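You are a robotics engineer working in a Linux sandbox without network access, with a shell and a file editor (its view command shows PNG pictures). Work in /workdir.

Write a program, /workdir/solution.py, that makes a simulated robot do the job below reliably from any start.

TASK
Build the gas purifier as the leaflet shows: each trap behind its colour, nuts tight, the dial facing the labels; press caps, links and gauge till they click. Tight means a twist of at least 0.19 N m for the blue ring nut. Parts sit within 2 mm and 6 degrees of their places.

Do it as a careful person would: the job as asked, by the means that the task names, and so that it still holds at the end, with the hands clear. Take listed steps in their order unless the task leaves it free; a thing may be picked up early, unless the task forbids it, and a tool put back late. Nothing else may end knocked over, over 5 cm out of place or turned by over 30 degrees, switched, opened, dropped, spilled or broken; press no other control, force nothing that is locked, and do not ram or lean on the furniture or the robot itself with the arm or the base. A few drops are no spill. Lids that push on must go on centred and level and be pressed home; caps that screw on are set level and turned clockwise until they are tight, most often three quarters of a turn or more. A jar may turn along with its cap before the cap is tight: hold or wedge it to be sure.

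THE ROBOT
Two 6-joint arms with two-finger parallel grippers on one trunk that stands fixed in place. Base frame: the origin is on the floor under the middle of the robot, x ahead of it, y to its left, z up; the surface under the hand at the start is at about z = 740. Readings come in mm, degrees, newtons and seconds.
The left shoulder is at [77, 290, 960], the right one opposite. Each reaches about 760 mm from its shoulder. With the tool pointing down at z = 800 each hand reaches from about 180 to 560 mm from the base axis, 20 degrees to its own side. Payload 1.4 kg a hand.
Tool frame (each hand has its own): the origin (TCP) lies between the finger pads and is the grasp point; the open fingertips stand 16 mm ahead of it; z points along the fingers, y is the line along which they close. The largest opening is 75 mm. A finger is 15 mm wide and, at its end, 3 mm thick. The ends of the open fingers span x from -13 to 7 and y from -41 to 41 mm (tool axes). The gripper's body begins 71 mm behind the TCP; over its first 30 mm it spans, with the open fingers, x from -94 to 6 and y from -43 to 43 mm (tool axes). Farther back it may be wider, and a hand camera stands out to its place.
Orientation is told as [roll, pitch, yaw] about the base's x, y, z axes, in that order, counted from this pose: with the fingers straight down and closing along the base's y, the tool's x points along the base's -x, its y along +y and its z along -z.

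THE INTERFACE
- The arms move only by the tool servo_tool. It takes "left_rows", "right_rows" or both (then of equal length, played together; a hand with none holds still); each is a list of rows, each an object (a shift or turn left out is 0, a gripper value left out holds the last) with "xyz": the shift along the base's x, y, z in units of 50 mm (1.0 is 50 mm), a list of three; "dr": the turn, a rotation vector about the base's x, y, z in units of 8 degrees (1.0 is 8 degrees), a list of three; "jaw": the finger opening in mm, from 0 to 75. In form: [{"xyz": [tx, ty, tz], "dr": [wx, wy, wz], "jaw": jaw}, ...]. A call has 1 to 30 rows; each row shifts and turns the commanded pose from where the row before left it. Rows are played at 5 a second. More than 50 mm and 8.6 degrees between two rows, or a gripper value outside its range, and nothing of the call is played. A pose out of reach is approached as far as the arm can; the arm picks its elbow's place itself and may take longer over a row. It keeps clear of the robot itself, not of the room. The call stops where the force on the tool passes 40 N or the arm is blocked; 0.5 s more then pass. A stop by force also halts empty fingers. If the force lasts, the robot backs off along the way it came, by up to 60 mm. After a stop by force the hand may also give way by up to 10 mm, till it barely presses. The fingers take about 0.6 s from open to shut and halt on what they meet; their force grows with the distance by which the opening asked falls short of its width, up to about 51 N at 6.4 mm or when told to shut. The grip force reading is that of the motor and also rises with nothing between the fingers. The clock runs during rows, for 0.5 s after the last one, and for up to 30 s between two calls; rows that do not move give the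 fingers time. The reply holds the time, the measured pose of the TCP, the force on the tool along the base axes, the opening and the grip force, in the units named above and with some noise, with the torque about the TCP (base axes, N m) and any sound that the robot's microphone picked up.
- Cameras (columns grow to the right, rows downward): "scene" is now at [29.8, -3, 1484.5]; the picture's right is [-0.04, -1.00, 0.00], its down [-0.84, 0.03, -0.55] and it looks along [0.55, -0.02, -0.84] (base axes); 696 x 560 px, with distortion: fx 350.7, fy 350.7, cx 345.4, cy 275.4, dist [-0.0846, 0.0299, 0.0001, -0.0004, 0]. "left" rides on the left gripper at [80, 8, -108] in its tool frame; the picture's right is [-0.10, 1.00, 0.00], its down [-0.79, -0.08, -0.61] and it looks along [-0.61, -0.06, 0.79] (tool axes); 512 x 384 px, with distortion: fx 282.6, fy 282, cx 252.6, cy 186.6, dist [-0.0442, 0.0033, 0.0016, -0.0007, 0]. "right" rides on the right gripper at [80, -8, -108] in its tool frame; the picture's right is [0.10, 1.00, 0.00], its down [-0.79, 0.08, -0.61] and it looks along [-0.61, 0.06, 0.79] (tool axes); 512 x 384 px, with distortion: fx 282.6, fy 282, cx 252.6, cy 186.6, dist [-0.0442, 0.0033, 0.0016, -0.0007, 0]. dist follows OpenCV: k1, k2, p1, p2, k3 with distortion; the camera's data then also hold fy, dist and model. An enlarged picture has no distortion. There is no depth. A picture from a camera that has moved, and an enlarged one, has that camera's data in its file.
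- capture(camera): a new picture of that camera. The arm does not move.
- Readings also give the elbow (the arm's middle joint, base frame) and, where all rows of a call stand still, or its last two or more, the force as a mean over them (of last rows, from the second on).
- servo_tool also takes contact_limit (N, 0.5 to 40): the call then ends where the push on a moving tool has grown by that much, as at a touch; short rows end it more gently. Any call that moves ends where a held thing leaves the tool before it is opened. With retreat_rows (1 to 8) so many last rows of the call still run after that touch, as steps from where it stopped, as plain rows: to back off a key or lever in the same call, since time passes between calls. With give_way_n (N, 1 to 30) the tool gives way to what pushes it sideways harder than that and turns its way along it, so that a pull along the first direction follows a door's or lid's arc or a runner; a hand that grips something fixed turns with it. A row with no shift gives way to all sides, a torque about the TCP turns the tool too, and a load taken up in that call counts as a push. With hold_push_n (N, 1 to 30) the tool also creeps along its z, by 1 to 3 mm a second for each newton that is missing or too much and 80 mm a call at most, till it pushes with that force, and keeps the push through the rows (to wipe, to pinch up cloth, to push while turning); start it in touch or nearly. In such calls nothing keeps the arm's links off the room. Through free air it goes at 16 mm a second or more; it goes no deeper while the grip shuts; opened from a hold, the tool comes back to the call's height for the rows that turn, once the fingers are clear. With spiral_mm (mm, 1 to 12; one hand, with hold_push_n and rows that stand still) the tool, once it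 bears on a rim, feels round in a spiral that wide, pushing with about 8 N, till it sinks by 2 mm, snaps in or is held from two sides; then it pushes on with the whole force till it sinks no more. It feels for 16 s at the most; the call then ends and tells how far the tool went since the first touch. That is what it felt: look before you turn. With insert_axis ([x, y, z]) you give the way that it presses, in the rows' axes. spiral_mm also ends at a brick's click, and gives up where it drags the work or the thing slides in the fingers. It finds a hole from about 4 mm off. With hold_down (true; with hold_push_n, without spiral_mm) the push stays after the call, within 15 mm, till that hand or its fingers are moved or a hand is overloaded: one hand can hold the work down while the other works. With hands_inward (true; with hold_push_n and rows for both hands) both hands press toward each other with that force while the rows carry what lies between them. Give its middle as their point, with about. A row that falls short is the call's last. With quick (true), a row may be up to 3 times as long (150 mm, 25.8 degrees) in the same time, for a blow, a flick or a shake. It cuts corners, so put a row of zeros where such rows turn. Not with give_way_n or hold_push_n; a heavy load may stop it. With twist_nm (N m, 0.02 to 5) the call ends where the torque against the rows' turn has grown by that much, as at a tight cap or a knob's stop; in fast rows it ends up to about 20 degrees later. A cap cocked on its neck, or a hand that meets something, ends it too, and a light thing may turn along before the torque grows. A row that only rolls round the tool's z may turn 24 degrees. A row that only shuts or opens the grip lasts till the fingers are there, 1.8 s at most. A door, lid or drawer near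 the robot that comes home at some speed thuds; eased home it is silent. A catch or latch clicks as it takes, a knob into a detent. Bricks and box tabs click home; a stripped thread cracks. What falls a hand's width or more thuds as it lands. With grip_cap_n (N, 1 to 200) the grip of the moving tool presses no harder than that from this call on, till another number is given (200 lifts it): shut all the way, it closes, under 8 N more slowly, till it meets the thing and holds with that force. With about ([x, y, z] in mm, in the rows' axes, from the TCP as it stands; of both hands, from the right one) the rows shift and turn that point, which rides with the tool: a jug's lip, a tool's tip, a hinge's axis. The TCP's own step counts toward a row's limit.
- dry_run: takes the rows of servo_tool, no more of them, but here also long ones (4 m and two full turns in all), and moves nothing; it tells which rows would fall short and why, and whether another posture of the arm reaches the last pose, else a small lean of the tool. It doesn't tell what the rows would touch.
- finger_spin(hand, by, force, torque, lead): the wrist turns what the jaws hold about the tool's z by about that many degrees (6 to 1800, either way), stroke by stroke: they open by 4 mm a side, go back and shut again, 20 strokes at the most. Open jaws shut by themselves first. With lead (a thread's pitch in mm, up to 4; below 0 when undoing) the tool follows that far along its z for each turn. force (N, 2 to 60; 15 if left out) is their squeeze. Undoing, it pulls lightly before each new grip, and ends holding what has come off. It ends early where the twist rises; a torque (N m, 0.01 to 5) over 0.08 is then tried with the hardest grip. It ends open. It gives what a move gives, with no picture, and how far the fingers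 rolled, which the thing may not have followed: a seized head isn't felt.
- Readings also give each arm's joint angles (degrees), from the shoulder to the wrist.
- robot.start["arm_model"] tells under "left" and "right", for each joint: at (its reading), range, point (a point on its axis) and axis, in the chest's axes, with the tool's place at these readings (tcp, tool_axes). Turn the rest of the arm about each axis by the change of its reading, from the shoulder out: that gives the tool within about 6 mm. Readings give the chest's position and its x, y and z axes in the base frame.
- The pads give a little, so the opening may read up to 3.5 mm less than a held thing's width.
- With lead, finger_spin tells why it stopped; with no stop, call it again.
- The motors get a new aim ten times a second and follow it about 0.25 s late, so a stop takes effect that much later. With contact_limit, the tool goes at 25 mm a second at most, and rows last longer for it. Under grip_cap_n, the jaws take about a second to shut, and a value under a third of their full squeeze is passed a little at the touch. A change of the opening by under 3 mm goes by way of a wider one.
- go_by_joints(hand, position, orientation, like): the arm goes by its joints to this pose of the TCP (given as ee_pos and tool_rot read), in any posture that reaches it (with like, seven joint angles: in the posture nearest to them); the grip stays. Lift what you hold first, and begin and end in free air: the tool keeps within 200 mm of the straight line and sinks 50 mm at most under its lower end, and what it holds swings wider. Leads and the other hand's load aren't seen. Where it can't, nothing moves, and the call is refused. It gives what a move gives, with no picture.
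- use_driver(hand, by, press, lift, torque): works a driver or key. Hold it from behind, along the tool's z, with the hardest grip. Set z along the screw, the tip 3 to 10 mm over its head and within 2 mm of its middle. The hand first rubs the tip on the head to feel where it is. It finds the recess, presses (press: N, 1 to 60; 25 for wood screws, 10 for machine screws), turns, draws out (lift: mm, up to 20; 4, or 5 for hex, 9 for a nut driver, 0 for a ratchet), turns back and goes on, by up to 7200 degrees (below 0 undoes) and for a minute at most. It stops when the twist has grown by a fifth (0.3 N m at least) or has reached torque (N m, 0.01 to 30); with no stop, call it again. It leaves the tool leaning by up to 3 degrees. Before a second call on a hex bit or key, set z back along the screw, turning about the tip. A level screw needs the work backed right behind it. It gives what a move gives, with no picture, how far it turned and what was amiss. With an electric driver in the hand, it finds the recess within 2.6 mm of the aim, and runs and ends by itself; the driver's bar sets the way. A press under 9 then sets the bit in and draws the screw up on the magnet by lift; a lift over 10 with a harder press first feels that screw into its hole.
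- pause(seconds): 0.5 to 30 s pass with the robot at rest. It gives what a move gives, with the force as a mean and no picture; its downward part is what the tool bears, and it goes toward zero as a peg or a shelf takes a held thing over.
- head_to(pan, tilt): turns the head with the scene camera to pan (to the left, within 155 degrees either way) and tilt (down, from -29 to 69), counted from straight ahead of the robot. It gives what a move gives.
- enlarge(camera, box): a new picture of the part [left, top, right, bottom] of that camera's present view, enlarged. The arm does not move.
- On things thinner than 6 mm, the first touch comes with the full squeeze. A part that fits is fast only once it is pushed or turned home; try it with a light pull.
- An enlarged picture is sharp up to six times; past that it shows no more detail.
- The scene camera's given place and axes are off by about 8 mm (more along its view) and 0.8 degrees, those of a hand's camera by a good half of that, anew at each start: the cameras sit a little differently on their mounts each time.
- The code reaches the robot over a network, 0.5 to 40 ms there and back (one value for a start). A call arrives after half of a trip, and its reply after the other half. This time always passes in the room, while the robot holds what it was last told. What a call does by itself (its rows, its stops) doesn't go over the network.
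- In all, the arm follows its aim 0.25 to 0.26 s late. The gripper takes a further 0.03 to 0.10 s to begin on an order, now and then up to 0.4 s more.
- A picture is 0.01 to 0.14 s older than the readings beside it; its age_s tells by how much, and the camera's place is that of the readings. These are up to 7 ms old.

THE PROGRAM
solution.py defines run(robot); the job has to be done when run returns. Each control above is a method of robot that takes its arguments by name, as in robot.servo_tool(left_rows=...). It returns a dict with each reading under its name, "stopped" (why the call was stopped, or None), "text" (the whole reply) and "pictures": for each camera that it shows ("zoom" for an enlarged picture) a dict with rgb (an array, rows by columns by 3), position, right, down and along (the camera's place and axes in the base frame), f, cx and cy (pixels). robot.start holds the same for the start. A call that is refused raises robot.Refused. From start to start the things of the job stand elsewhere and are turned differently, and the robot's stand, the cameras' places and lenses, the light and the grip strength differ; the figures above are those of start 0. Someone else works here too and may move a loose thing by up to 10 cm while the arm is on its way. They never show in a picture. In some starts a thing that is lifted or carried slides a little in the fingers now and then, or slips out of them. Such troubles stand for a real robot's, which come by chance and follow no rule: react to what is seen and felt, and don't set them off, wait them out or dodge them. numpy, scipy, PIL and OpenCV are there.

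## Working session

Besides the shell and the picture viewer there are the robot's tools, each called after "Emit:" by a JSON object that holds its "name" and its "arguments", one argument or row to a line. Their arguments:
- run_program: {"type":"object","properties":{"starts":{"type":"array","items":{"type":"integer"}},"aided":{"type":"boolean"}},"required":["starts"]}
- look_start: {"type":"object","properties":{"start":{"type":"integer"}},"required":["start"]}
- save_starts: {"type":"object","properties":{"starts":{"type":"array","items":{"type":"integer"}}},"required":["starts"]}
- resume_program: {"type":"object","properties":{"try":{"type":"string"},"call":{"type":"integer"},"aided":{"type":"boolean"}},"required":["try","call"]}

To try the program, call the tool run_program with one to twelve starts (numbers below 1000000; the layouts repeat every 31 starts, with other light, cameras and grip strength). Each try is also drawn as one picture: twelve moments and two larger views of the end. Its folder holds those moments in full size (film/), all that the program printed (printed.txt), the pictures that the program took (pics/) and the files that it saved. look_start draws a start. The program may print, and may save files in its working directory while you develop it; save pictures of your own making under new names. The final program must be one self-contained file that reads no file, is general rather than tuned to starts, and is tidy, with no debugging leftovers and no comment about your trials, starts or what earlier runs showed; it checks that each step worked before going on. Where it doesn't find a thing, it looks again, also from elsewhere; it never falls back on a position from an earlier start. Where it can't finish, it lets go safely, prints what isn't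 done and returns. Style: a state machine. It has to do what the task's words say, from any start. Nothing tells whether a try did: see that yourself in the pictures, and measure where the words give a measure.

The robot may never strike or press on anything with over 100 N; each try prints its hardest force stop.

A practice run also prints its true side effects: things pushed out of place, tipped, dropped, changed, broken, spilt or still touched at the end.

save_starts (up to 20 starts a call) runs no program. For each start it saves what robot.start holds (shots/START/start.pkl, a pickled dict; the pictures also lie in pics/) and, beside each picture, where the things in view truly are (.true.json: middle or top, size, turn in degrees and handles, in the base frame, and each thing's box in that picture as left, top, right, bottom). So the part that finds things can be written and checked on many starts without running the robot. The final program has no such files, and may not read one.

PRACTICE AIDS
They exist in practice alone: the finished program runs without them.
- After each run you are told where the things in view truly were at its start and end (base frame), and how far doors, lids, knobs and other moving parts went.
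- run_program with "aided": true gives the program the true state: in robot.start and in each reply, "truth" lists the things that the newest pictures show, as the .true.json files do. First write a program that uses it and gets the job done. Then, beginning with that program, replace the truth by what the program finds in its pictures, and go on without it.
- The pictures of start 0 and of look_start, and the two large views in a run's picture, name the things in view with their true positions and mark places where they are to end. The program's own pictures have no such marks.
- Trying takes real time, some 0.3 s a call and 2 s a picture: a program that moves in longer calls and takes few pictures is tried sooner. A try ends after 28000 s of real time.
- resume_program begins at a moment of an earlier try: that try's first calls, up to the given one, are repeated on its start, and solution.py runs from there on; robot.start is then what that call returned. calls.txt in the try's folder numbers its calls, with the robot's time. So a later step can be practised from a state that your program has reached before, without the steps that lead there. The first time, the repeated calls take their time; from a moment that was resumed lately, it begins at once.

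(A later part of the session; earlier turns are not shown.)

Emit:
{"name": "run_program", "arguments": {
  "starts": [163,164,167,169,172,174,155,161,173,179,180,182],
  "aided": true
}}

```text
start 163: the program ran to its end; ended at 1563 s after 1423 calls; force stops 0; side effects: none; picture: runs/044_start163/film.png
truly, at the start (base frame, mm): purifier plate middle [541.0, 41.0, 763.0], turned -90.0 degrees; seal disc middle [453.0, 431.0, 757.0], turned -90.0 degrees; orange moisture trap middle [533.0, 279.0, 793.0], turned -90.0 degrees; clear guard sleeve middle [373.0, 493.0, 785.0], turned -167.0 degrees; seal disc middle [453.0, 355.0, 757.0], turned -90.0 degrees; green oxygen trap middle [519.0, 436.0, 793.0], turned -180.0 degrees; seal disc middle [453.0, 279.0, 757.0], turned -90.0 degrees; black hydrocarbon trap middle [533.0, 363.0, 793.0], turned -27.0 degrees; clear guard sleeve middle [412.0, -31.0, 785.0], turned -165.0 degrees; blue ring nut middle [457.0, -179.0, 757.0], turned -90.0 degrees; sleeve cap middle [400.0, 81.0, 747.0], turned -132.0 degrees; blue ring nut middle [457.0, -255.0, 757.0], turned -90.0 degrees; sleeve cap middle [572.0, -201.0, 755.0], turned -42.0 degrees; blue ring nut middle [457.0, -331.0, 757.0], turned -90.0 degrees; sleeve cap middle [663.0, -144.0, 751.0], turned -159.0 degrees; copper link middle [673.0, -306.0, 760.0], turned 126.0 degrees
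truly, at the end (base frame, mm): purifier plate middle [540.0, 40.0, 763.0], turned -91.0 degrees; seal disc middle [566.0, 39.0, 770.0], turned -141.0 degrees; orange moisture trap middle [567.0, 123.0, 818.0], turned -111.0 degrees; clear guard sleeve middle [565.0, 40.0, 823.0], turned 128.0 degrees; seal disc middle [565.0, -44.0, 770.0], turned -136.0 degrees; green oxygen trap middle [566.0, 40.0, 818.0], turned 129.0 degrees; clear guard sleeve middle [566.0, 124.0, 823.0], turned -123.0 degrees; seal disc middle [567.0, 124.0, 770.0], turned -125.0 degrees; black hydrocarbon trap middle [565.0, -44.0, 818.0], turned -68.0 degrees; clear guard sleeve middle [564.0, -44.0, 823.0], turned -175.0 degrees; blue ring nut middle [567.0, 124.0, 776.0], turned -42.0 degrees; sleeve cap middle [566.0, 124.0, 866.0], turned -123.0 degrees; blue ring nut middle [566.0, 40.0, 776.0], turned -142.0 degrees; sleeve cap middle [565.0, 40.0, 866.0], turned 7.0 degrees; blue ring nut middle [565.0, -44.0, 776.0], turned -61.0 degrees; sleeve cap middle [564.0, -44.0, 866.0], turned -151.0 degrees
The purifier is built.

start 164: the program ran to its end; ended at 1808 s after 1545 calls; force stops 0; side effects: none; picture: runs/044_start164/film.png
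truly, at the start (base frame, mm): purifier plate middle [413.0, 55.0, 763.0], turned -176.0 degrees; seal disc middle [403.0, 431.0, 757.0], turned -90.0 degrees; orange moisture trap middle [483.0, 279.0, 793.0], turned -90.0 degrees; clear guard sleeve middle [352.0, 511.0, 785.0], turned -5.0 degrees; seal disc middle [403.0, 355.0, 757.0], turned -90.0 degrees; green oxygen trap middle [464.0, 456.0, 793.0], turned -141.0 degrees; clear guard sleeve middle [609.0, 157.0, 785.0], turned 85.0 degrees; seal disc middle [403.0, 279.0, 757.0], turned -90.0 degrees; black hydrocarbon trap middle [483.0, 355.0, 793.0], turned -90.0 degrees; clear guard sleeve middle [318.0, 221.0, 785.0], turned -161.0 degrees; blue ring nut middle [407.0, -179.0, 757.0], turned -90.0 degrees; sleeve cap middle [645.0, -274.0, 747.0], turned 135.0 degrees; blue ring nut middle [407.0, -255.0, 757.0], turned -90.0 degrees; sleeve cap middle [299.0, -208.0, 747.0], turned -115.0 degrees; blue ring nut middle [407.0, -331.0, 757.0], turned -90.0 degrees; sleeve cap middle [530.0, -404.0, 747.0], turned -38.0 degrees
truly, at the end (base frame, mm): purifier plate middle [414.0, 56.0, 763.0], turned -176.0 degrees; seal disc middle [332.0, 24.0, 770.0], turned -156.0 degrees; orange moisture trap middle [499.0, 35.0, 818.0], turned -127.0 degrees; clear guard sleeve middle [416.0, 29.0, 823.0], turned -84.0 degrees; seal disc middle [500.0, 35.0, 770.0], turned -167.0 degrees; green oxygen trap middle [416.0, 29.0, 818.0], turned 163.0 degrees; clear guard sleeve middle [332.0, 23.0, 823.0], turned 58.0 degrees; seal disc middle [416.0, 30.0, 770.0], turned -37.0 degrees; black hydrocarbon trap middle [332.0, 24.0, 818.0], turned -146.0 degrees; clear guard sleeve middle [499.0, 35.0, 823.0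], turned -80.0 degrees; blue ring nut middle [500.0, 35.0, 776.0], turned -128.0 degrees; sleeve cap middle [332.0, 23.0, 866.0], turned -172.0 degrees; blue ring nut middle [416.0, 30.0, 776.0], turned -87.0 degrees; sleeve cap middle [499.0, 35.0, 866.0], turned 158.0 degrees; blue ring nut middle [332.0, 24.0, 776.0], turned -57.0 degrees; sleeve cap middle [416.0, 29.0, 866.0], turned 15.0 degrees
The purifier is built.

start 167: the program ran to its end; ended at 2083 s after 1880 calls; force stops 1, the hardest at 49 N; side effects: none; picture: runs/044_start167/film.png
truly, at the start (base frame, mm): purifier plate middle [510.0, 50.0, 763.0], turned -90.0 degrees; seal disc middle [403.0, 431.0, 757.0], turned -90.0 degrees; orange moisture trap middle [483.0, 279.0, 793.0], turned -90.0 degrees; clear guard sleeve middle [420.0, 522.0, 785.0], turned 32.0 degrees; seal disc middle [403.0, 355.0, 757.0], turned -90.0 degrees; green oxygen trap middle [483.0, 431.0, 793.0], turned -90.0 degrees; clear guard sleeve middle [625.0, 157.0, 785.0], turned -39.0 degrees; seal disc middle [403.0, 279.0, 757.0], turned -90.0 degrees; black hydrocarbon trap middle [463.0, 347.0, 793.0], turned -17.0 degrees; clear guard sleeve middle [631.0, -23.0, 785.0], turned 120.0 degrees; blue ring nut middle [407.0, -179.0, 757.0], turned -90.0 degrees; sleeve cap middle [335.0, -254.0, 751.0], turned -83.0 degrees; blue ring nut middle [407.0, -255.0, 757.0], turned -90.0 degrees; sleeve cap middle [333.0, -354.0, 751.0], turned -123.0 degrees; blue ring nut middle [407.0, -331.0, 757.0], turned -90.0 degrees; sleeve cap middle [477.0, -366.0, 754.0], turned 53.0 degrees
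truly, at the end (base frame, mm): purifier plate middle [506.0, 50.0, 763.0], turned -90.0 degrees; seal disc middle [532.0, 49.0, 770.0], turned -136.0 degrees; orange moisture trap middle [532.0, 134.0, 818.0], turned -100.0 degrees; clear guard sleeve middle [532.0, 134.0, 823.0], turned -14.0 degrees; seal disc middle [532.0, -34.0, 770.0], turned -163.0 degrees; green oxygen trap middle [532.0, 49.0, 818.0], turned -131.0 degrees; clear guard sleeve middle [532.0, 50.0, 823.0], turned -49.0 degrees; seal disc middle [532.0, 133.0, 770.0], turned -129.0 degrees; black hydrocarbon trap middle [532.0, -34.0, 818.0], turned -57.0 degrees; clear guard sleeve middle [532.0, -35.0, 823.0], turned 112.0 degrees; blue ring nut middle [533.0, 134.0, 776.0], turned -61.0 degrees; sleeve cap middle [532.0, 134.0, 866.0], turned -14.0 degrees; blue ring nut middle [532.0, 50.0, 776.0], turned -51.0 degrees; sleeve cap middle [532.0, -35.0, 866.0], turned 16.0 degrees; blue ring nut middle [532.0, -34.0, 776.0], turned -50.0 degrees; sleeve cap middle [532.0, 50.0, 866.0], turned 132.0 degrees
The purifier is built.

start 169: the program ran to its end; ended at 1677 s after 1489 calls; force stops 0; side effects: none; picture: runs/044_start169/film.png
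truly, at the start (base frame, mm): purifier plate middle [510.0, 50.0, 763.0], turned -90.0 degrees; seal disc middle [403.0, 431.0, 757.0], turned -90.0 degrees; orange moisture trap middle [483.0, 279.0, 793.0], turned -90.0 degrees; clear guard sleeve middle [336.0, 511.0, 785.0], turned -118.0 degrees; seal disc middle [403.0, 355.0, 757.0], turned -90.0 degrees; green oxygen trap middle [483.0, 431.0, 793.0], turned -90.0 degrees; clear guard sleeve middle [312.0, 121.0, 785.0], turned -101.0 degrees; seal disc middle [403.0, 279.0, 757.0], turned -90.0 degrees; black hydrocarbon trap middle [493.0, 335.0, 793.0], turned -2.0 degrees; clear guard sleeve middle [639.0, 99.0, 785.0], turned -162.0 degrees; blue ring nut middle [431.0, -166.0, 757.0], turned -91.0 degrees; sleeve cap middle [482.0, -406.0, 747.0], turned -119.0 degrees; blue ring nut middle [430.0, -242.0, 757.0], turned -91.0 degrees; sleeve cap middle [301.0, -116.0, 747.0], turned -74.0 degrees; blue ring nut middle [428.0, -318.0, 757.0], turned -91.0 degrees; sleeve cap middle [299.0, -272.0, 747.0], turned 98.0 degrees
truly, at the end (base frame, mm): purifier plate middle [509.0, 49.0, 763.0], turned -90.0 degrees; seal disc middle [535.0, 49.0, 770.0], turned -138.0 degrees; orange moisture trap middle [535.0, 133.0, 818.0], turned -160.0 degrees; clear guard sleeve middle [535.0, 133.0, 823.0], turned 178.0 degrees; seal disc middle [536.0, 133.0, 770.0], turned -110.0 degrees; green oxygen trap middle [535.0, 49.0, 818.0], turned -141.0 degrees; clear guard sleeve middle [535.0, 49.0, 823.0], turned -92.0 degrees; seal disc middle [535.0, -35.0, 770.0], turned -122.0 degrees; black hydrocarbon trap middle [534.0, -35.0, 818.0], turned -42.0 degrees; clear guard sleeve middle [534.0, -35.0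, 823.0], turned -152.0 degrees; blue ring nut middle [536.0, 133.0, 776.0], turned -70.0 degrees; sleeve cap middle [535.0, 49.0, 866.0], turned -51.0 degrees; blue ring nut middle [535.0, 49.0, 776.0], turned -32.0 degrees; sleeve cap middle [535.0, 133.0, 866.0], turned -34.0 degrees; blue ring nut middle [534.0, -35.0, 776.0], turned -60.0 degrees; sleeve cap middle [534.0, -35.0, 866.0], turned -173.0 degrees
The purifier is built.

start 172: the program ran to its end; ended at 1993 s after 1884 calls; force stops 0; side effects: none; picture: runs/044_start172/film.png
truly, at the start (base frame, mm): purifier plate middle [561.0, -57.0, 763.0], turned -85.0 degrees; seal disc middle [453.0, 331.0, 757.0], turned -90.0 degrees; orange moisture trap middle [538.0, 153.0, 793.0], turned -98.0 degrees; clear guard sleeve middle [353.0, 351.0, 785.0], turned -30.0 degrees; seal disc middle [453.0, 255.0, 757.0], turned -90.0 degrees; green oxygen trap middle [544.0, 318.0, 793.0], turned -1.0 degrees; clear guard sleeve middle [613.0, 255.0, 793.0], turned -90.0 degrees; seal disc middle [453.0, 179.0, 757.0], turned -90.0 degrees; black hydrocarbon trap middle [533.0, 255.0, 793.0], turned -90.0 degrees; clear guard sleeve middle [613.0, 179.0, 793.0], turned -90.0 degrees; blue ring nut middle [457.0, -279.0, 757.0], turned -90.0 degrees; sleeve cap middle [409.0, 37.0, 747.0], turned -175.0 degrees; blue ring nut middle [457.0, -355.0, 757.0], turned -90.0 degrees; sleeve cap middle [712.0, -377.0, 747.0], turned -114.0 degrees; blue ring nut middle [474.0, -442.0, 757.0], turned 105.0 degrees; sleeve cap middle [718.0, -511.0, 747.0], turned 101.0 degrees
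truly, at the end (base frame, mm): purifier plate middle [559.0, -57.0, 763.0], turned -86.0 degrees; seal disc middle [592.0, -139.0, 770.0], turned 133.0 degrees; orange moisture trap middle [579.0, 29.0, 818.0], turned -104.0 degrees; clear guard sleeve middle [591.0, -139.0, 823.0], turned -109.0 degrees; seal disc middle [580.0, 28.0, 770.0], turned -133.0 degrees; green oxygen trap middle [585.0, -55.0, 818.0], turned -67.0 degrees; clear guard sleeve middle [585.0, -55.0, 823.0], turned -144.0 degrees; seal disc middle [585.0, -55.0, 770.0], turned -112.0 degrees; black hydrocarbon trap middle [591.0, -139.0, 818.0], turned -156.0 degrees; clear guard sleeve middle [579.0, 29.0, 823.0], turned -112.0 degrees; blue ring nut middle [579.0, 29.0, 776.0], turned -37.0 degrees; sleeve cap middle [591.0, -139.0, 866.0], turned 158.0 degrees; blue ring nut middle [585.0, -55.0, 776.0], turned -46.0 degrees; sleeve cap middle [585.0, -55.0, 866.0], turned -89.0 degrees; blue ring nut middle [591.0, -139.0, 776.0], turned 139.0 degrees; sleeve cap middle [579.0, 29.0, 866.0], turned 166.0 degrees
The purifier is built.

start 174: the program ran to its end; ended at 1886 s after 1738 calls; force stops 0; side effects: none; picture: runs/044_start174/film.png
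truly, at the start (base frame, mm): purifier plate middle [572.0, -57.0, 763.0], turned -90.0 degrees; seal disc middle [403.0, 331.0, 757.0], turned -90.0 degrees; orange moisture trap middle [483.0, 158.0, 793.0], turned -89.0 degrees; clear guard sleeve middle [563.0, 331.0, 793.0], turned -90.0 degrees; seal disc middle [403.0, 255.0, 757.0], turned -90.0 degrees; green oxygen trap middle [465.0, 316.0, 793.0], turned -25.0 degrees; clear guard sleeve middle [462.0, 413.0, 785.0], turned 8.0 degrees; seal disc middle [403.0, 179.0, 757.0], turned -90.0 degrees; black hydrocarbon trap middle [483.0, 255.0, 793.0], turned -90.0 degrees; clear guard sleeve middle [336.0, 66.0, 785.0], turned -37.0 degrees; blue ring nut middle [404.0, -260.0, 757.0], turned 46.0 degrees; sleeve cap middle [310.0, -130.0, 747.0], turned 1.0 degrees; blue ring nut middle [407.0, -355.0, 757.0], turned -90.0 degrees; sleeve cap middle [300.0, -267.0, 747.0], turned 149.0 degrees; blue ring nut middle [407.0, -431.0, 757.0], turned -90.0 degrees; sleeve cap middle [669.0, -484.0, 747.0], turned -90.0 degrees
truly, at the end (base frame, mm): purifier plate middle [572.0, -57.0, 763.0], turned -90.0 degrees; seal disc middle [599.0, 27.0, 770.0], turned -165.0 degrees; orange moisture trap middle [598.0, 27.0, 818.0], turned -99.0 degrees; clear guard sleeve middle [597.0, 28.0, 823.0], turned -121.0 degrees; seal disc middle [598.0, -57.0, 770.0], turned -43.0 degrees; green oxygen trap middle [598.0, -57.0, 818.0], turned -95.0 degrees; clear guard sleeve middle [598.0, -58.0, 823.0], turned -73.0 degrees; seal disc middle [598.0, -141.0, 770.0], turned -99.0 degrees; black hydrocarbon trap middle [597.0, -141.0, 818.0], turned -150.0 degrees; clear guard sleeve middle [597.0, -141.0,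 823.0], turned -79.0 degrees; blue ring nut middle [598.0, -141.0, 776.0], turned 56.0 degrees; sleeve cap middle [597.0, -141.0, 866.0], turned -29.0 degrees; blue ring nut middle [598.0, 27.0, 776.0], turned -29.0 degrees; sleeve cap middle [597.0, 28.0, 866.0], turned -170.0 degrees; blue ring nut middle [598.0, -57.0, 776.0], turned -39.0 degrees; sleeve cap middle [598.0, -58.0, 866.0], turned -50.0 degrees
The purifier is built.

start 155: the program ran to its end; ended at 1798 s after 1678 calls; force stops 0; side effects: none; picture: runs/044_start155/film.png
truly, at the start (base frame, mm): purifier plate middle [530.0, -13.0, 763.0], turned -90.0 degrees; seal disc middle [453.0, 381.0, 757.0], turned -90.0 degrees; orange moisture trap middle [533.0, 229.0, 793.0], turned -90.0 degrees; clear guard sleeve middle [547.0, 471.0, 785.0], turned -13.0 degrees; seal disc middle [453.0, 305.0, 757.0], turned -90.0 degrees; green oxygen trap middle [533.0, 381.0, 793.0], turned -90.0 degrees; clear guard sleeve middle [354.0, 370.0, 785.0], turned 8.0 degrees; seal disc middle [453.0, 229.0, 757.0], turned -90.0 degrees; black hydrocarbon trap middle [533.0, 305.0, 793.0], turned -90.0 degrees; clear guard sleeve middle [359.0, 59.0, 785.0], turned 18.0 degrees; blue ring nut middle [457.0, -229.0, 757.0], turned -90.0 degrees; sleeve cap middle [349.0, -22.0, 747.0], turned -5.0 degrees; blue ring nut middle [457.0, -305.0, 757.0], turned -90.0 degrees; sleeve cap middle [703.0, -288.0, 747.0], turned 160.0 degrees; blue ring nut middle [457.0, -381.0, 757.0], turned -90.0 degrees; sleeve cap middle [417.0, -458.0, 747.0], turned -105.0 degrees
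truly, at the end (base frame, mm): purifier plate middle [528.0, -14.0, 763.0], turned -91.0 degrees; seal disc middle [553.0, -99.0, 770.0], turned -147.0 degrees; orange moisture trap middle [555.0, 69.0, 818.0], turned -112.0 degrees; clear guard sleeve middle [553.0, -15.0, 823.0], turned -67.0 degrees; seal disc middle [554.0, -14.0, 770.0], turned -120.0 degrees; green oxygen trap middle [553.0, -15.0, 818.0], turned -120.0 degrees; clear guard sleeve middle [554.0, 69.0, 823.0], turned 25.0 degrees; seal disc middle [555.0, 69.0, 770.0], turned -105.0 degrees; black hydrocarbon trap middle [552.0, -98.0, 818.0], turned -150.0 degrees; clear guard sleeve middle [552.0, -99.0, 823.0], turned -3.0 degrees; blue ring nut middle [553.0, -99.0, 776.0], turned -111.0 degrees; sleeve cap middle [554.0, 69.0, 866.0], turned 15.0 degrees; blue ring nut middle [554.0, -15.0, 776.0], turned -91.0 degrees; sleeve cap middle [552.0, -99.0, 866.0], turned 180.0 degrees; blue ring nut middle [555.0, 69.0, 776.0], turned -7.0 degrees; sleeve cap middle [553.0, -15.0, 866.0], turned -56.0 degrees
The purifier is built.

start 161: the program ran to its end; ended at 2180 s after 1966 calls; force stops 0; side effects: none; picture: runs/044_start161/film.png
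truly, at the start (base frame, mm): purifier plate middle [510.0, 100.0, 763.0], turned -90.0 degrees; seal disc middle [403.0, 481.0, 757.0], turned -90.0 degrees; orange moisture trap middle [483.0, 329.0, 793.0], turned -90.0 degrees; clear guard sleeve middle [318.0, 519.0, 785.0], turned 130.0 degrees; seal disc middle [403.0, 405.0, 757.0], turned -90.0 degrees; green oxygen trap middle [456.0, 586.0, 756.0], turned 21.0 degrees; clear guard sleeve middle [389.0, 563.0, 785.0], turned -163.0 degrees; seal disc middle [403.0, 329.0, 757.0], turned -90.0 degrees; black hydrocarbon trap middle [483.0, 405.0, 793.0], turned -90.0 degrees; clear guard sleeve middle [371.0, 214.0, 785.0], turned 54.0 degrees; blue ring nut middle [407.0, -129.0, 757.0], turned -90.0 degrees; sleeve cap middle [314.0, 91.0, 747.0], turned -1.0 degrees; blue ring nut middle [407.0, -205.0, 757.0], turned -90.0 degrees; sleeve cap middle [643.0, -212.0, 747.0], turned 179.0 degrees; blue ring nut middle [407.0, -281.0, 757.0], turned -90.0 degrees; sleeve cap middle [446.0, -355.0, 747.0], turned 155.0 degrees
truly, at the end (base frame, mm): purifier plate middle [508.0, 100.0, 763.0], turned -91.0 degrees; seal disc middle [534.0, 99.0, 770.0], turned -165.0 degrees; orange moisture trap middle [535.0, 183.0, 818.0], turned -100.0 degrees; clear guard sleeve middle [535.0, 183.0, 823.0], turned 78.0 degrees; seal disc middle [533.0, 15.0, 770.0], turned -164.0 degrees; green oxygen trap middle [533.0, 99.0, 818.0], turned 111.0 degrees; clear guard sleeve middle [533.0, 100.0, 823.0], turned 136.0 degrees; seal disc middle [535.0, 184.0, 770.0], turned 103.0 degrees; black hydrocarbon trap middle [532.0, 15.0, 818.0], turned -131.0 degrees; clear guard sleeve middle [532.0, 15.0, 823.0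], turned 25.0 degrees; blue ring nut middle [533.0, 15.0, 776.0], turned -70.0 degrees; sleeve cap middle [535.0, 183.0, 866.0], turned 78.0 degrees; blue ring nut middle [535.0, 183.0, 776.0], turned -59.0 degrees; sleeve cap middle [532.0, 15.0, 866.0], turned -152.0 degrees; blue ring nut middle [534.0, 99.0, 776.0], turned -12.0 degrees; sleeve cap middle [533.0, 100.0, 866.0], turned -125.0 degrees
The purifier is built.

start 173: the program ran to its end; ended at 2071 s after 1894 calls; force stops 0; side effects: none; picture: runs/044_start173/film.png
truly, at the start (base frame, mm): purifier plate middle [593.0, -8.0, 763.0], turned -87.0 degrees; seal disc middle [503.0, 381.0, 757.0], turned -90.0 degrees; orange moisture trap middle [583.0, 229.0, 793.0], turned -90.0 degrees; clear guard sleeve middle [450.0, 465.0, 785.0], turned -150.0 degrees; seal disc middle [503.0, 305.0, 757.0], turned -90.0 degrees; green oxygen trap middle [566.0, 465.0, 785.0], turned 96.0 degrees; clear guard sleeve middle [417.0, 345.0, 785.0], turned -178.0 degrees; seal disc middle [503.0, 229.0, 757.0], turned -90.0 degrees; black hydrocarbon trap middle [583.0, 305.0, 793.0], turned -90.0 degrees; clear guard sleeve middle [750.0, -36.0, 785.0], turned 159.0 degrees; blue ring nut middle [496.0, -220.0, 757.0], turned -90.0 degrees; sleeve cap middle [566.0, -458.0, 747.0], turned -84.0 degrees; blue ring nut middle [496.0, -296.0, 757.0], turned -90.0 degrees; sleeve cap middle [701.0, -292.0, 752.0], turned -102.0 degrees; blue ring nut middle [496.0, -372.0, 757.0], turned -90.0 degrees; sleeve cap middle [758.0, -458.0, 747.0], turned -13.0 degrees
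truly, at the end (base frame, mm): purifier plate middle [542.0, 11.0, 763.0], turned -89.0 degrees; seal disc middle [569.0, -73.0, 770.0], turned -145.0 degrees; orange moisture trap middle [566.0, 95.0, 818.0], turned -97.0 degrees; clear guard sleeve middle [567.0, 11.0, 823.0], turned 159.0 degrees; green oxygen trap middle [567.0, 11.0, 818.0], turned 38.0 degrees; clear guard sleeve middle [569.0, -73.0, 823.0], turned 123.0 degrees; black hydrocarbon trap middle [569.0, -73.0, 818.0], turned -150.0 degrees; clear guard sleeve middle [566.0, 95.0, 823.0], turned 172.0 degrees; blue ring nut middle [569.0, -73.0, 776.0], turned -118.0 degrees; sleeve cap middle [569.0, -73.0, 866.0], turned -42.0 degrees; blue ring nut middle [566.0, 95.0, 776.0], turned -28.0 degrees; sleeve cap middle [567.0, 11.0, 866.0], turned -68.0 degrees; blue ring nut middle [568.0, 11.0, 776.0], turned -39.0 degrees; sleeve cap middle [566.0, 95.0, 866.0], turned 54.0 degrees; copper link middle [513.0, -32.0, 783.0], turned -89.0 degrees; copper link middle [511.0, 52.0, 783.0], turned -89.0 degrees
The purifier is built.

start 179: the program ran to its end; ended at 1965 s after 1676 calls; force stops 0; side effects: none; picture: runs/044_start179/film.png
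truly, at the start (base frame, mm): purifier plate middle [540.0, 68.0, 763.0], turned -172.0 degrees; seal disc middle [503.0, 431.0, 757.0], turned -90.0 degrees; orange moisture trap middle [583.0, 279.0, 793.0], turned -90.0 degrees; clear guard sleeve middle [557.0, 207.0, 785.0], turned 6.0 degrees; seal disc middle [503.0, 355.0, 757.0], turned -90.0 degrees; green oxygen trap middle [583.0, 492.0, 785.0], turned 78.0 degrees; clear guard sleeve middle [413.0, 324.0, 785.0], turned -9.0 degrees; seal disc middle [503.0, 279.0, 757.0], turned -90.0 degrees; black hydrocarbon trap middle [572.0, 350.0, 793.0], turned 16.0 degrees; clear guard sleeve middle [494.0, 209.0, 785.0], turned 171.0 degrees; blue ring nut middle [507.0, -179.0, 757.0], turned -90.0 degrees; sleeve cap middle [625.0, -355.0, 754.0], turned -83.0 degrees; blue ring nut middle [507.0, -255.0, 757.0], turned -90.0 degrees; sleeve cap middle [569.0, -428.0, 747.0], turned 67.0 degrees; blue ring nut middle [507.0, -331.0, 757.0], turned -90.0 degrees; sleeve cap middle [436.0, -266.0, 751.0], turned -72.0 degrees
truly, at the end (base frame, mm): purifier plate middle [541.0, 75.0, 763.0], turned -156.0 degrees; seal disc middle [629.0, 85.0, 770.0], turned -122.0 degrees; orange moisture trap middle [628.0, 85.0, 818.0], turned -56.0 degrees; clear guard sleeve middle [628.0, 85.0, 823.0], turned -2.0 degrees; green oxygen trap middle [552.0, 51.0, 818.0], turned 35.0 degrees; clear guard sleeve middle [551.0, 51.0, 823.0], turned -38.0 degrees; black hydrocarbon trap middle [474.0, 18.0, 818.0], turned -30.0 degrees; clear guard sleeve middle [474.0, 18.0, 823.0], turned 146.0 degrees; blue ring nut middle [628.0, 85.0, 776.0], turned -116.0 degrees; sleeve cap middle [474.0, 18.0, 866.0],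 turned -39.0 degrees; blue ring nut middle [552.0, 51.0, 776.0], turned -60.0 degrees; sleeve cap middle [551.0, 51.0, 866.0], turned 111.0 degrees; blue ring nut middle [475.0, 18.0, 776.0], turned -46.0 degrees; sleeve cap middle [628.0, 85.0, 866.0], turned -66.0 degrees; copper link middle [568.0, 120.0, 783.0], turned -157.0 degrees; copper link middle [690.0, 38.0, 746.0], turned -4.0 degrees

start 180: the program ran to its end; ended at 2086 s after 1747 calls; force stops 0; side effects: none; picture: runs/044_start180/film.png
truly, at the start (base frame, mm): purifier plate middle [501.0, -79.0, 763.0], turned 19.0 degrees; seal disc middle [453.0, 331.0, 757.0], turned -90.0 degrees; orange moisture trap middle [513.0, 184.0, 793.0], turned -113.0 degrees; clear guard sleeve middle [613.0, 331.0, 793.0], turned -90.0 degrees; seal disc middle [453.0, 255.0, 757.0], turned -90.0 degrees; green oxygen trap middle [527.0, 312.0, 793.0], turned -156.0 degrees; clear guard sleeve middle [613.0, 255.0, 793.0], turned -90.0 degrees; seal disc middle [453.0, 179.0, 757.0], turned -90.0 degrees; black hydrocarbon trap middle [533.0, 255.0, 793.0], turned -90.0 degrees; clear guard sleeve middle [526.0, 419.0, 785.0], turned 141.0 degrees; blue ring nut middle [457.0, -257.0, 757.0], turned -61.0 degrees; sleeve cap middle [545.0, -362.0, 755.0], turned 22.0 degrees; blue ring nut middle [457.0, -355.0, 757.0], turned -90.0 degrees; sleeve cap middle [691.0, -400.0, 747.0], turned -80.0 degrees; blue ring nut middle [457.0, -431.0, 757.0], turned -90.0 degrees; sleeve cap middle [354.0, -402.0, 747.0], turned 64.0 degrees
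truly, at the end (base frame, mm): purifier plate middle [499.0, -80.0, 763.0], turned 19.0 degrees; seal disc middle [411.0, -82.0, 770.0], turned -128.0 degrees; orange moisture trap middle [411.0, -82.0, 818.0], turned -144.0 degrees; clear guard sleeve middle [411.0, -83.0, 823.0], turned -142.0 degrees; seal disc middle [491.0, -55.0, 770.0], turned -119.0 degrees; green oxygen trap middle [491.0, -55.0, 818.0], turned 163.0 degrees; clear guard sleeve middle [570.0, -28.0, 823.0], turned -121.0 degrees; seal disc middle [571.0, -28.0, 770.0], turned -107.0 degrees; black hydrocarbon trap middle [570.0, -28.0, 818.0], turned -161.0 degrees; clear guard sleeve middle [491.0, -56.0, 823.0], turned 89.0 degrees; blue ring nut middle [571.0, -28.0, 776.0], turned -31.0 degrees; sleeve cap middle [570.0, -28.0, 866.0], turned 61.0 degrees; blue ring nut middle [491.0, -55.0, 776.0], turned 19.0 degrees; sleeve cap middle [411.0, -83.0, 866.0], turned -41.0 degrees; blue ring nut middle [412.0, -82.0, 776.0], turned -75.0 degrees; sleeve cap middle [491.0, -56.0, 866.0], turned 112.0 degrees
The purifier is built.

start 182: the program ran to its end; ended at 2056 s after 1908 calls; force stops 0; side effects: none; picture: runs/044_start182/film.png
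truly, at the start (base frame, mm): purifier plate middle [596.0, -17.0, 763.0], turned -88.0 degrees; seal disc middle [503.0, 381.0, 757.0], turned -90.0 degrees; orange moisture trap middle [585.0, 240.0, 793.0], turned -163.0 degrees; clear guard sleeve middle [390.0, 238.0, 759.0], turned 91.0 degrees; seal disc middle [503.0, 305.0, 757.0], turned -90.0 degrees; green oxygen trap middle [583.0, 381.0, 793.0], turned -90.0 degrees; clear guard sleeve middle [432.0, 442.0, 785.0], turned 122.0 degrees; seal disc middle [503.0, 229.0, 757.0], turned -90.0 degrees; black hydrocarbon trap middle [579.0, 323.0, 793.0], turned -149.0 degrees; clear guard sleeve middle [475.0, -51.0, 785.0], turned 179.0 degrees; blue ring nut middle [507.0, -229.0, 757.0], turned -90.0 degrees; sleeve cap middle [710.0, -419.0, 751.0], turned -96.0 degrees; blue ring nut middle [507.0, -305.0, 757.0], turned -90.0 degrees; sleeve cap middle [460.0, -138.0, 747.0], turned -46.0 degrees; blue ring nut middle [507.0, -381.0, 757.0], turned -90.0 degrees; sleeve cap middle [403.0, -256.0, 747.0], turned 90.0 degrees
truly, at the end (base frame, mm): purifier plate middle [594.0, -16.0, 763.0], turned -89.0 degrees; seal disc middle [619.0, 68.0, 770.0], turned -139.0 degrees; orange moisture trap middle [618.0, 68.0, 818.0], turned -172.0 degrees; clear guard sleeve middle [618.0, 68.0, 823.0], turned -89.0 degrees; green oxygen trap middle [619.0, -16.0, 818.0], turned -129.0 degrees; clear guard sleeve middle [620.0, -16.0, 823.0], turned 65.0 degrees; black hydrocarbon trap middle [621.0, -101.0, 818.0], turned 152.0 degrees; clear guard sleeve middle [621.0, -100.0, 823.0], turned 171.0 degrees; blue ring nut middle [618.0, 68.0, 776.0], turned -39.0 degrees; sleeve cap middle [618.0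, 68.0, 866.0], turned -100.0 degrees; blue ring nut middle [620.0, -16.0, 776.0], turned -129.0 degrees; sleeve cap middle [621.0, -100.0, 866.0], turned -53.0 degrees; blue ring nut middle [621.0, -100.0, 776.0], turned -19.0 degrees; sleeve cap middle [620.0, -16.0, 866.0], turned 112.0 degrees; copper link middle [563.0, 25.0, 783.0], turned -89.0 degrees; copper link middle [564.0, -59.0, 783.0], turned 91.0 degrees
The purifier is built.
```

```bash
cd /workdir; ./S 044 14
```

```text
== 044_start155 0 The purifier is built. moves 32 dabs 3 2 7 2 1 1 1 1 1 1 1 3 2 2 1 1 1 1 
  c219 seal left : CARRY the seal sits badly in the fingers gap34.3
  c540 sleeve left :  ! heard: thud
  c540 sleeve left : CARRY  10 (left hand): the held thing left the tool; the commanded gap0.0
== 044_start161 6 The purifier is built. moves 39 dabs 1 4 1 1 1 1 1 1 1 2 1 1 2 1 1 1 1 2 2 20 2 20 2 
  c68 seal left : CARRY the seal sits badly in the fingers gap33.8
  c1632 gauge left : PRESS the gauge does not click gap20.1
  c1674 gauge left : PRESS the gauge does not click gap20.1
  c1707 gauge left : INSERT the gauge does not go in gap20.1
  c1796 gauge left : PRESS the gauge does not click gap20.1
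  c1862 gauge left : INSERT the gauge does not go in gap20.2
== 044_start163 8 The purifier is built. moves 25 dabs 2 2 1 1 1 1 1 1 1 1 1 1 1 2 1 1 1 1 
  c1310 link right : CARRY the link sits badly in the fingers gap5.1
== 044_start164 9 The purifier is built. moves 25 dabs 1 1 2 1 1 1 1 1 1 1 1 1 1 1 1 2 1 2 
  c1278 cap left : CARRY the plate is not where it was gap41.7
== 044_start167 12 The purifier is built. moves 36 dabs 1 2 3 1 1 1 1 1 1 1 2 1 2 1 1 1 1 1 20 20 6 2 1 
  c68 seal left : CARRY the seal sits badly in the fingers gap33.9
  c192 seal left : CARRY the seal sits badly in the fingers gap33.9
  c207 seal left : CARRY  1 (left hand): the held thing left the tool; the commanded p gap0.0
  c1417 link right : PRESS the link does not click gap5.1
  c1492 gauge right : GRASP  4 (right hand): the held thing left the tool; the commanded gap0.0
  c1557 gauge left : INSERT the gauge does not go in gap20.2
  c1635 gauge left : INSERT the gauge does not go in gap20.2
  c1734 gauge left : PRESS the gauge does not click gap20.2
  c1774 gauge left : PRESS the gauge does not click gap20.3
  c1801 gauge left :  ! force left [-5.0, 4.6, 20.0]
  c1801 gauge left : SET_DOWN  11 (left hand): the force on the tool passed its limit at 49 gap20.3
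== 044_start169 14 The purifier is built. moves 25 dabs 1 2 3 1 1 1 1 1 1 1 1 1 1 1 1 1 1 1 
== 044_start172 17 The purifier is built. moves 36 dabs 1 4 1 2 1 1 1 1 1 1 2 2 1 2 1 1 1 1 
  c137 seal right : CARRY the seal sits badly in the fingers gap33.8
  c231 seal left : CARRY the seal sits badly in the fingers gap33.8
== 044_start173 18 The purifier is built. moves 38 dabs 2 8 5 1 1 1 1 1 1 1 2 1 1 1 5 1 1 1 
  c290 seal left : CARRY the seal sits badly in the fingers gap33.7
  c1809 gauge right : CARRY  1 (right hand): the held thing left the tool; the commanded gap0.4
== 044_start174 19 The purifier is built. moves 37 dabs 1 2 1 2 1 1 1 1 1 1 1 1 1 2 1 1 1 1 
  c68 seal right : CARRY the seal sits badly in the fingers gap34.9
  c225 seal left : CARRY the seal sits badly in the fingers gap33.7
  c1196 nut left : CARRY  8 (left hand): the held thing left the tool; the commanded p gap0.0
== 044_start179 24  moves 31 dabs 1 3 1 1 1 1 1 1 1 1 1 1 2 1 1 2 
  c1394 cap left : APPROACH the cap is not where it was gap58.6
  c1590 link right : GRASP the straight way is out of reach gap22.3
  c1611 link right :  ! heard: thud
  c1611 link right : CARRY  15 (right hand): the held thing left the tool; the commanded gap0.2
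  c1622 link right : CHOOSE no hand can get at the link gap16.0
  c1628 link right : CHOOSE no hand can get at the link gap16.0
  c1634 link right : CHOOSE no hand can get at the link gap16.0
  c1640 link right : CHOOSE no hand can get at the link gap16.0
  c1646 link right : CHOOSE no hand can get at the link gap16.0
  c1652 link right : CHOOSE no hand can get at the link gap16.0
  c1658 link right : CHOOSE no hand can get at the link gap16.0
  c1664 link right : CHOOSE no hand can get at the link gap16.0
  c1670 link right : CHOOSE no hand can get at the link gap16.0
== 044_start180 25 The purifier is built. moves 32 dabs 1 2 1 1 1 2 1 1 1 2 1 1 1 1 1 2 1 1 1 
  c143 seal left : CARRY the seal sits badly in the fingers gap33.7
  c783 nut right : GRASP  4 (right hand): the held thing left the tool; the commanded gap0.1
  c810 nut right :  ! heard: thud
  c810 nut right : CARRY  16 (right hand): the held thing left the tool; the commanded gap0.0
  c1668 link right :  ! heard: pop
  c1668 link right : RELEASE the link has popped out gap43.8
== 044_start182 27 The purifier is built. moves 39 dabs 3 1 2 1 1 1 1 1 1 1 1 1 1 2 3 2 1 1 
  c143 seal left : CARRY the seal sits badly in the fingers gap34.6
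  c228 seal left : CARRY the seal sits badly in the fingers gap34.8
  c1484 cap right : APPROACH the cap is not where it was gap58.9
```

```bash
cd /workdir; W=135 ./R 044_start161 1590 1999 3 | grep -v '^ gap\|plate 0' | head -70
```

```text
PRESS c1590
 #223 check 0.68/150 [-0.2 0 0.7][-0.1 0.2 0.3]
MOVE gauge left cost3.3 g31 [316 -54 771] p15>15 seat [468 205 762] 
 reconsider [315.9 -54 770.9]/0(0.65) [315.9 -54.1 770.9]/0(0.57) #226
 #227 approach 0.68/147 [0.2 -0.1 1][-0 -0 0]
 see_load #228 0.60/115 [0.3 0.5 1.1][0.2 12.6 0.3] 
INSERT c1623
 miss [-3 2.4 12.6][-0.4 0.5 0.5] #229 0.70/92 F [1.1 -0.1 -0.5] 
 miss [0.1 -1.5 10.7][-0.2 0.5 0.1] #230 0.73/86 F [-0.6 0.8 7.8] 
 miss [-2.3 2.4 1.9][0.6 0.7 0.1] #231 0.78/86 F [0.1 -0.9 4.3] 
PRESS c1632
SETBACK PRESS the gauge does not click gap20.1
MOVE gauge left cost4.4 g31 [464 208 791] p15>15 seat [468 205 762] 
 see_load #241 0.57/123 [-0.1 0 0.2][-0.2 -0.1 -0.1] 
INSERT c1665
 miss [-2.1 1.9 12.9][-0 0.3 0.2] #242 0.71/94 F [0.2 0.3 -0.3] 
 miss [-0.9 -1.5 10.7][0 0.2 0.1] #243 0.76/87 F [-1.7 0.8 7.9] 
 miss [-1.7 2.8 1.9][0.6 0.6 -0.1] #244 0.77/87 F [1 0.3 4.4] 
PRESS c1674
SETBACK PRESS the gauge does not click gap20.1
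MOVE gauge left cost6.2 g31 [465 209 791] p15>15 seat [468 205 762] 
 see_load #254 0.53/123 [-0.1 -0 0.1][-0.2 -0 -0.1] 
INSERT c1707
 miss [-2.7 3.1 12.4][1.1 0.7 0.3] #255 0.71/94 F [-0.6 0.5 0] 
 miss [1.6 -1.4 10.9][0.1 0.1 -0] #256 0.77/82 F [-0.4 0.5 7.6] 
 miss [-0.6 0.3 10.9][0.4 0.4 -0.1] #257 0.73/87 F [-0.2 1.4 9] 
SETBACK INSERT the gauge does not go in gap20.1
MOVE gauge left cost8.0 g31 [470 205 803] p15>15 seat [468 205 762] 
 see_load #277 0.55/123 [-1.2 -0.1 -0.5][0.4 10.8 0.4] 
INSERT c1787
 miss [-2.1 0.6 12.8][-1.2 0.7 0.5] #278 0.59/111 F [-0.5 -0.1 -0.5] 
 miss [-6.4 2 -3.3][0.6 1.5 0.1] #279 0.61/95 F [0 0.2 3] 
 miss [-1.5 0.8 1.1][1.8 0.8 0] #280 0.62/104 F [-0.5 0.3 3.8] 
PRESS c1796
SETBACK PRESS the gauge does not click gap20.1
MOVE gauge left cost8.3 g31 [466 209 791] p15>50 table [360 -20 742] 
 see_load #290 0.56/120 [0.5 0.1 -0.3][0.1 -2.3 -0.2] 
SET_DOWN c1828
 miss [-1.2 3.3 0.6][3.1 3.4 0.2] #291 0.57/110 F [0.4 0.3 1] 
 miss [0.3 2.2 -0.2][3.3 2.7 0.5] #292 0.54/109 F [-2.1 2.3 9.5] 
MOVE gauge left cost4.8 g30 [343 -3 756] p37>28 seat [468 205 762] 
 reconsider [342.8 -2.7 755.5]/65(0.45) [342.8 -2.7 755.7]/65(0.40) #295
 #296 approach 0.65/144 [0.6 0.1 -0.3][0.1 -0.1 0.3]
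 see_load #297 0.68/99 [-0.4 0.5 -0.3][-0 6.1 0.1] 
INSERT c1862
 miss [-1.2 2.7 13.1][-0.1 0.2 0.1] #298 0.68/79 F [-0.2 0 0.4] 
 miss [-0.9 -1.8 10.6][0 0.4 0.1] #299 0.70/74 F [-0.2 0.6 5.2] 
 miss [-0.8 -0.6 10.7][0.2 0.5 0.1] #300 0.71/74 F [-0.3 1.3 8.5] 
SETBACK INSERT the gauge does not go in gap20.2
MOVE gauge left cost5.4 g30 [468 204 804] p37>28 seat [467 205 762] 
 see_load #320 0.68/85 [0.5 -0 0.5][0 -6 0.1] 
INSERT c1940
 miss [-0.9 2.6 11.2][0.2 0.3 0.4] #321 0.71/77 F [0 -0.1 0.1] 
 miss [-0.2 -2 9.2][0.1 0.3 0.1] #322 0.70/77 F [0.3 0.7 5.4] 
 miss [-0.6 -0.8 2.3][0.5 0.3 0.1] #323 0.71/77 F [1.1 -0.6 2.8] 
PRESS c1949
 ! heard: snap
 #325 check 0.70/155 [-0.1 0 1.6][-0.1 0.3 0.1]
FINISH c1966
END cpu 146.59 MB 236
```

```bash
cd /workdir; cat V; ./V 044_start161 3 520 227 228 231 277 297 320
```

```text
#!/usr/bin/env python3
# V runsuffix cols width [x0,y0,x1,y1 fractions] n n n ... -> /tmp/a.jpg
import sys,glob,cv2,numpy as np
d=sorted(glob.glob('/workdir/runs/*'+sys.argv[1]))[-1];cols,W=int(sys.argv[2]),int(sys.argv[3]);box=(0,0,1,1);ims=[]
for a in sys.argv[4:]:
    if ',' in a: box=list(map(float,a.split(',')));continue
    im=cv2.imread(glob.glob(f'{d}/v/{int(a):03d}_*')[0]);h,w=im.shape[:2];im=im[int(box[1]*h):int(box[3]*h),int(box[0]*w):int(box[2]*w)]
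    im=cv2.resize(im,(W,int(W*im.shape[0]/im.shape[1])),interpolation=cv2.INTER_AREA if W<im.shape[1] else cv2.INTER_CUBIC);cv2.putText(im,a,(2,14),0,.5,(0,0,255),2);ims.append(im)
rows=[]
for i in range(0,len(ims),cols):
    r=ims[i:i+cols];H=max(x.shape[0] for x in r);r=np.hstack([np.pad(x,((0,H-x.shape[0]),(0,0),(0,0))) for x in r]);rows.append(np.pad(r,((0,0),(0,W*cols-r.shape[1]),(0,0))))
cv2.imwrite('/tmp/a.jpg',np.vstack(rows),[1,90])
```

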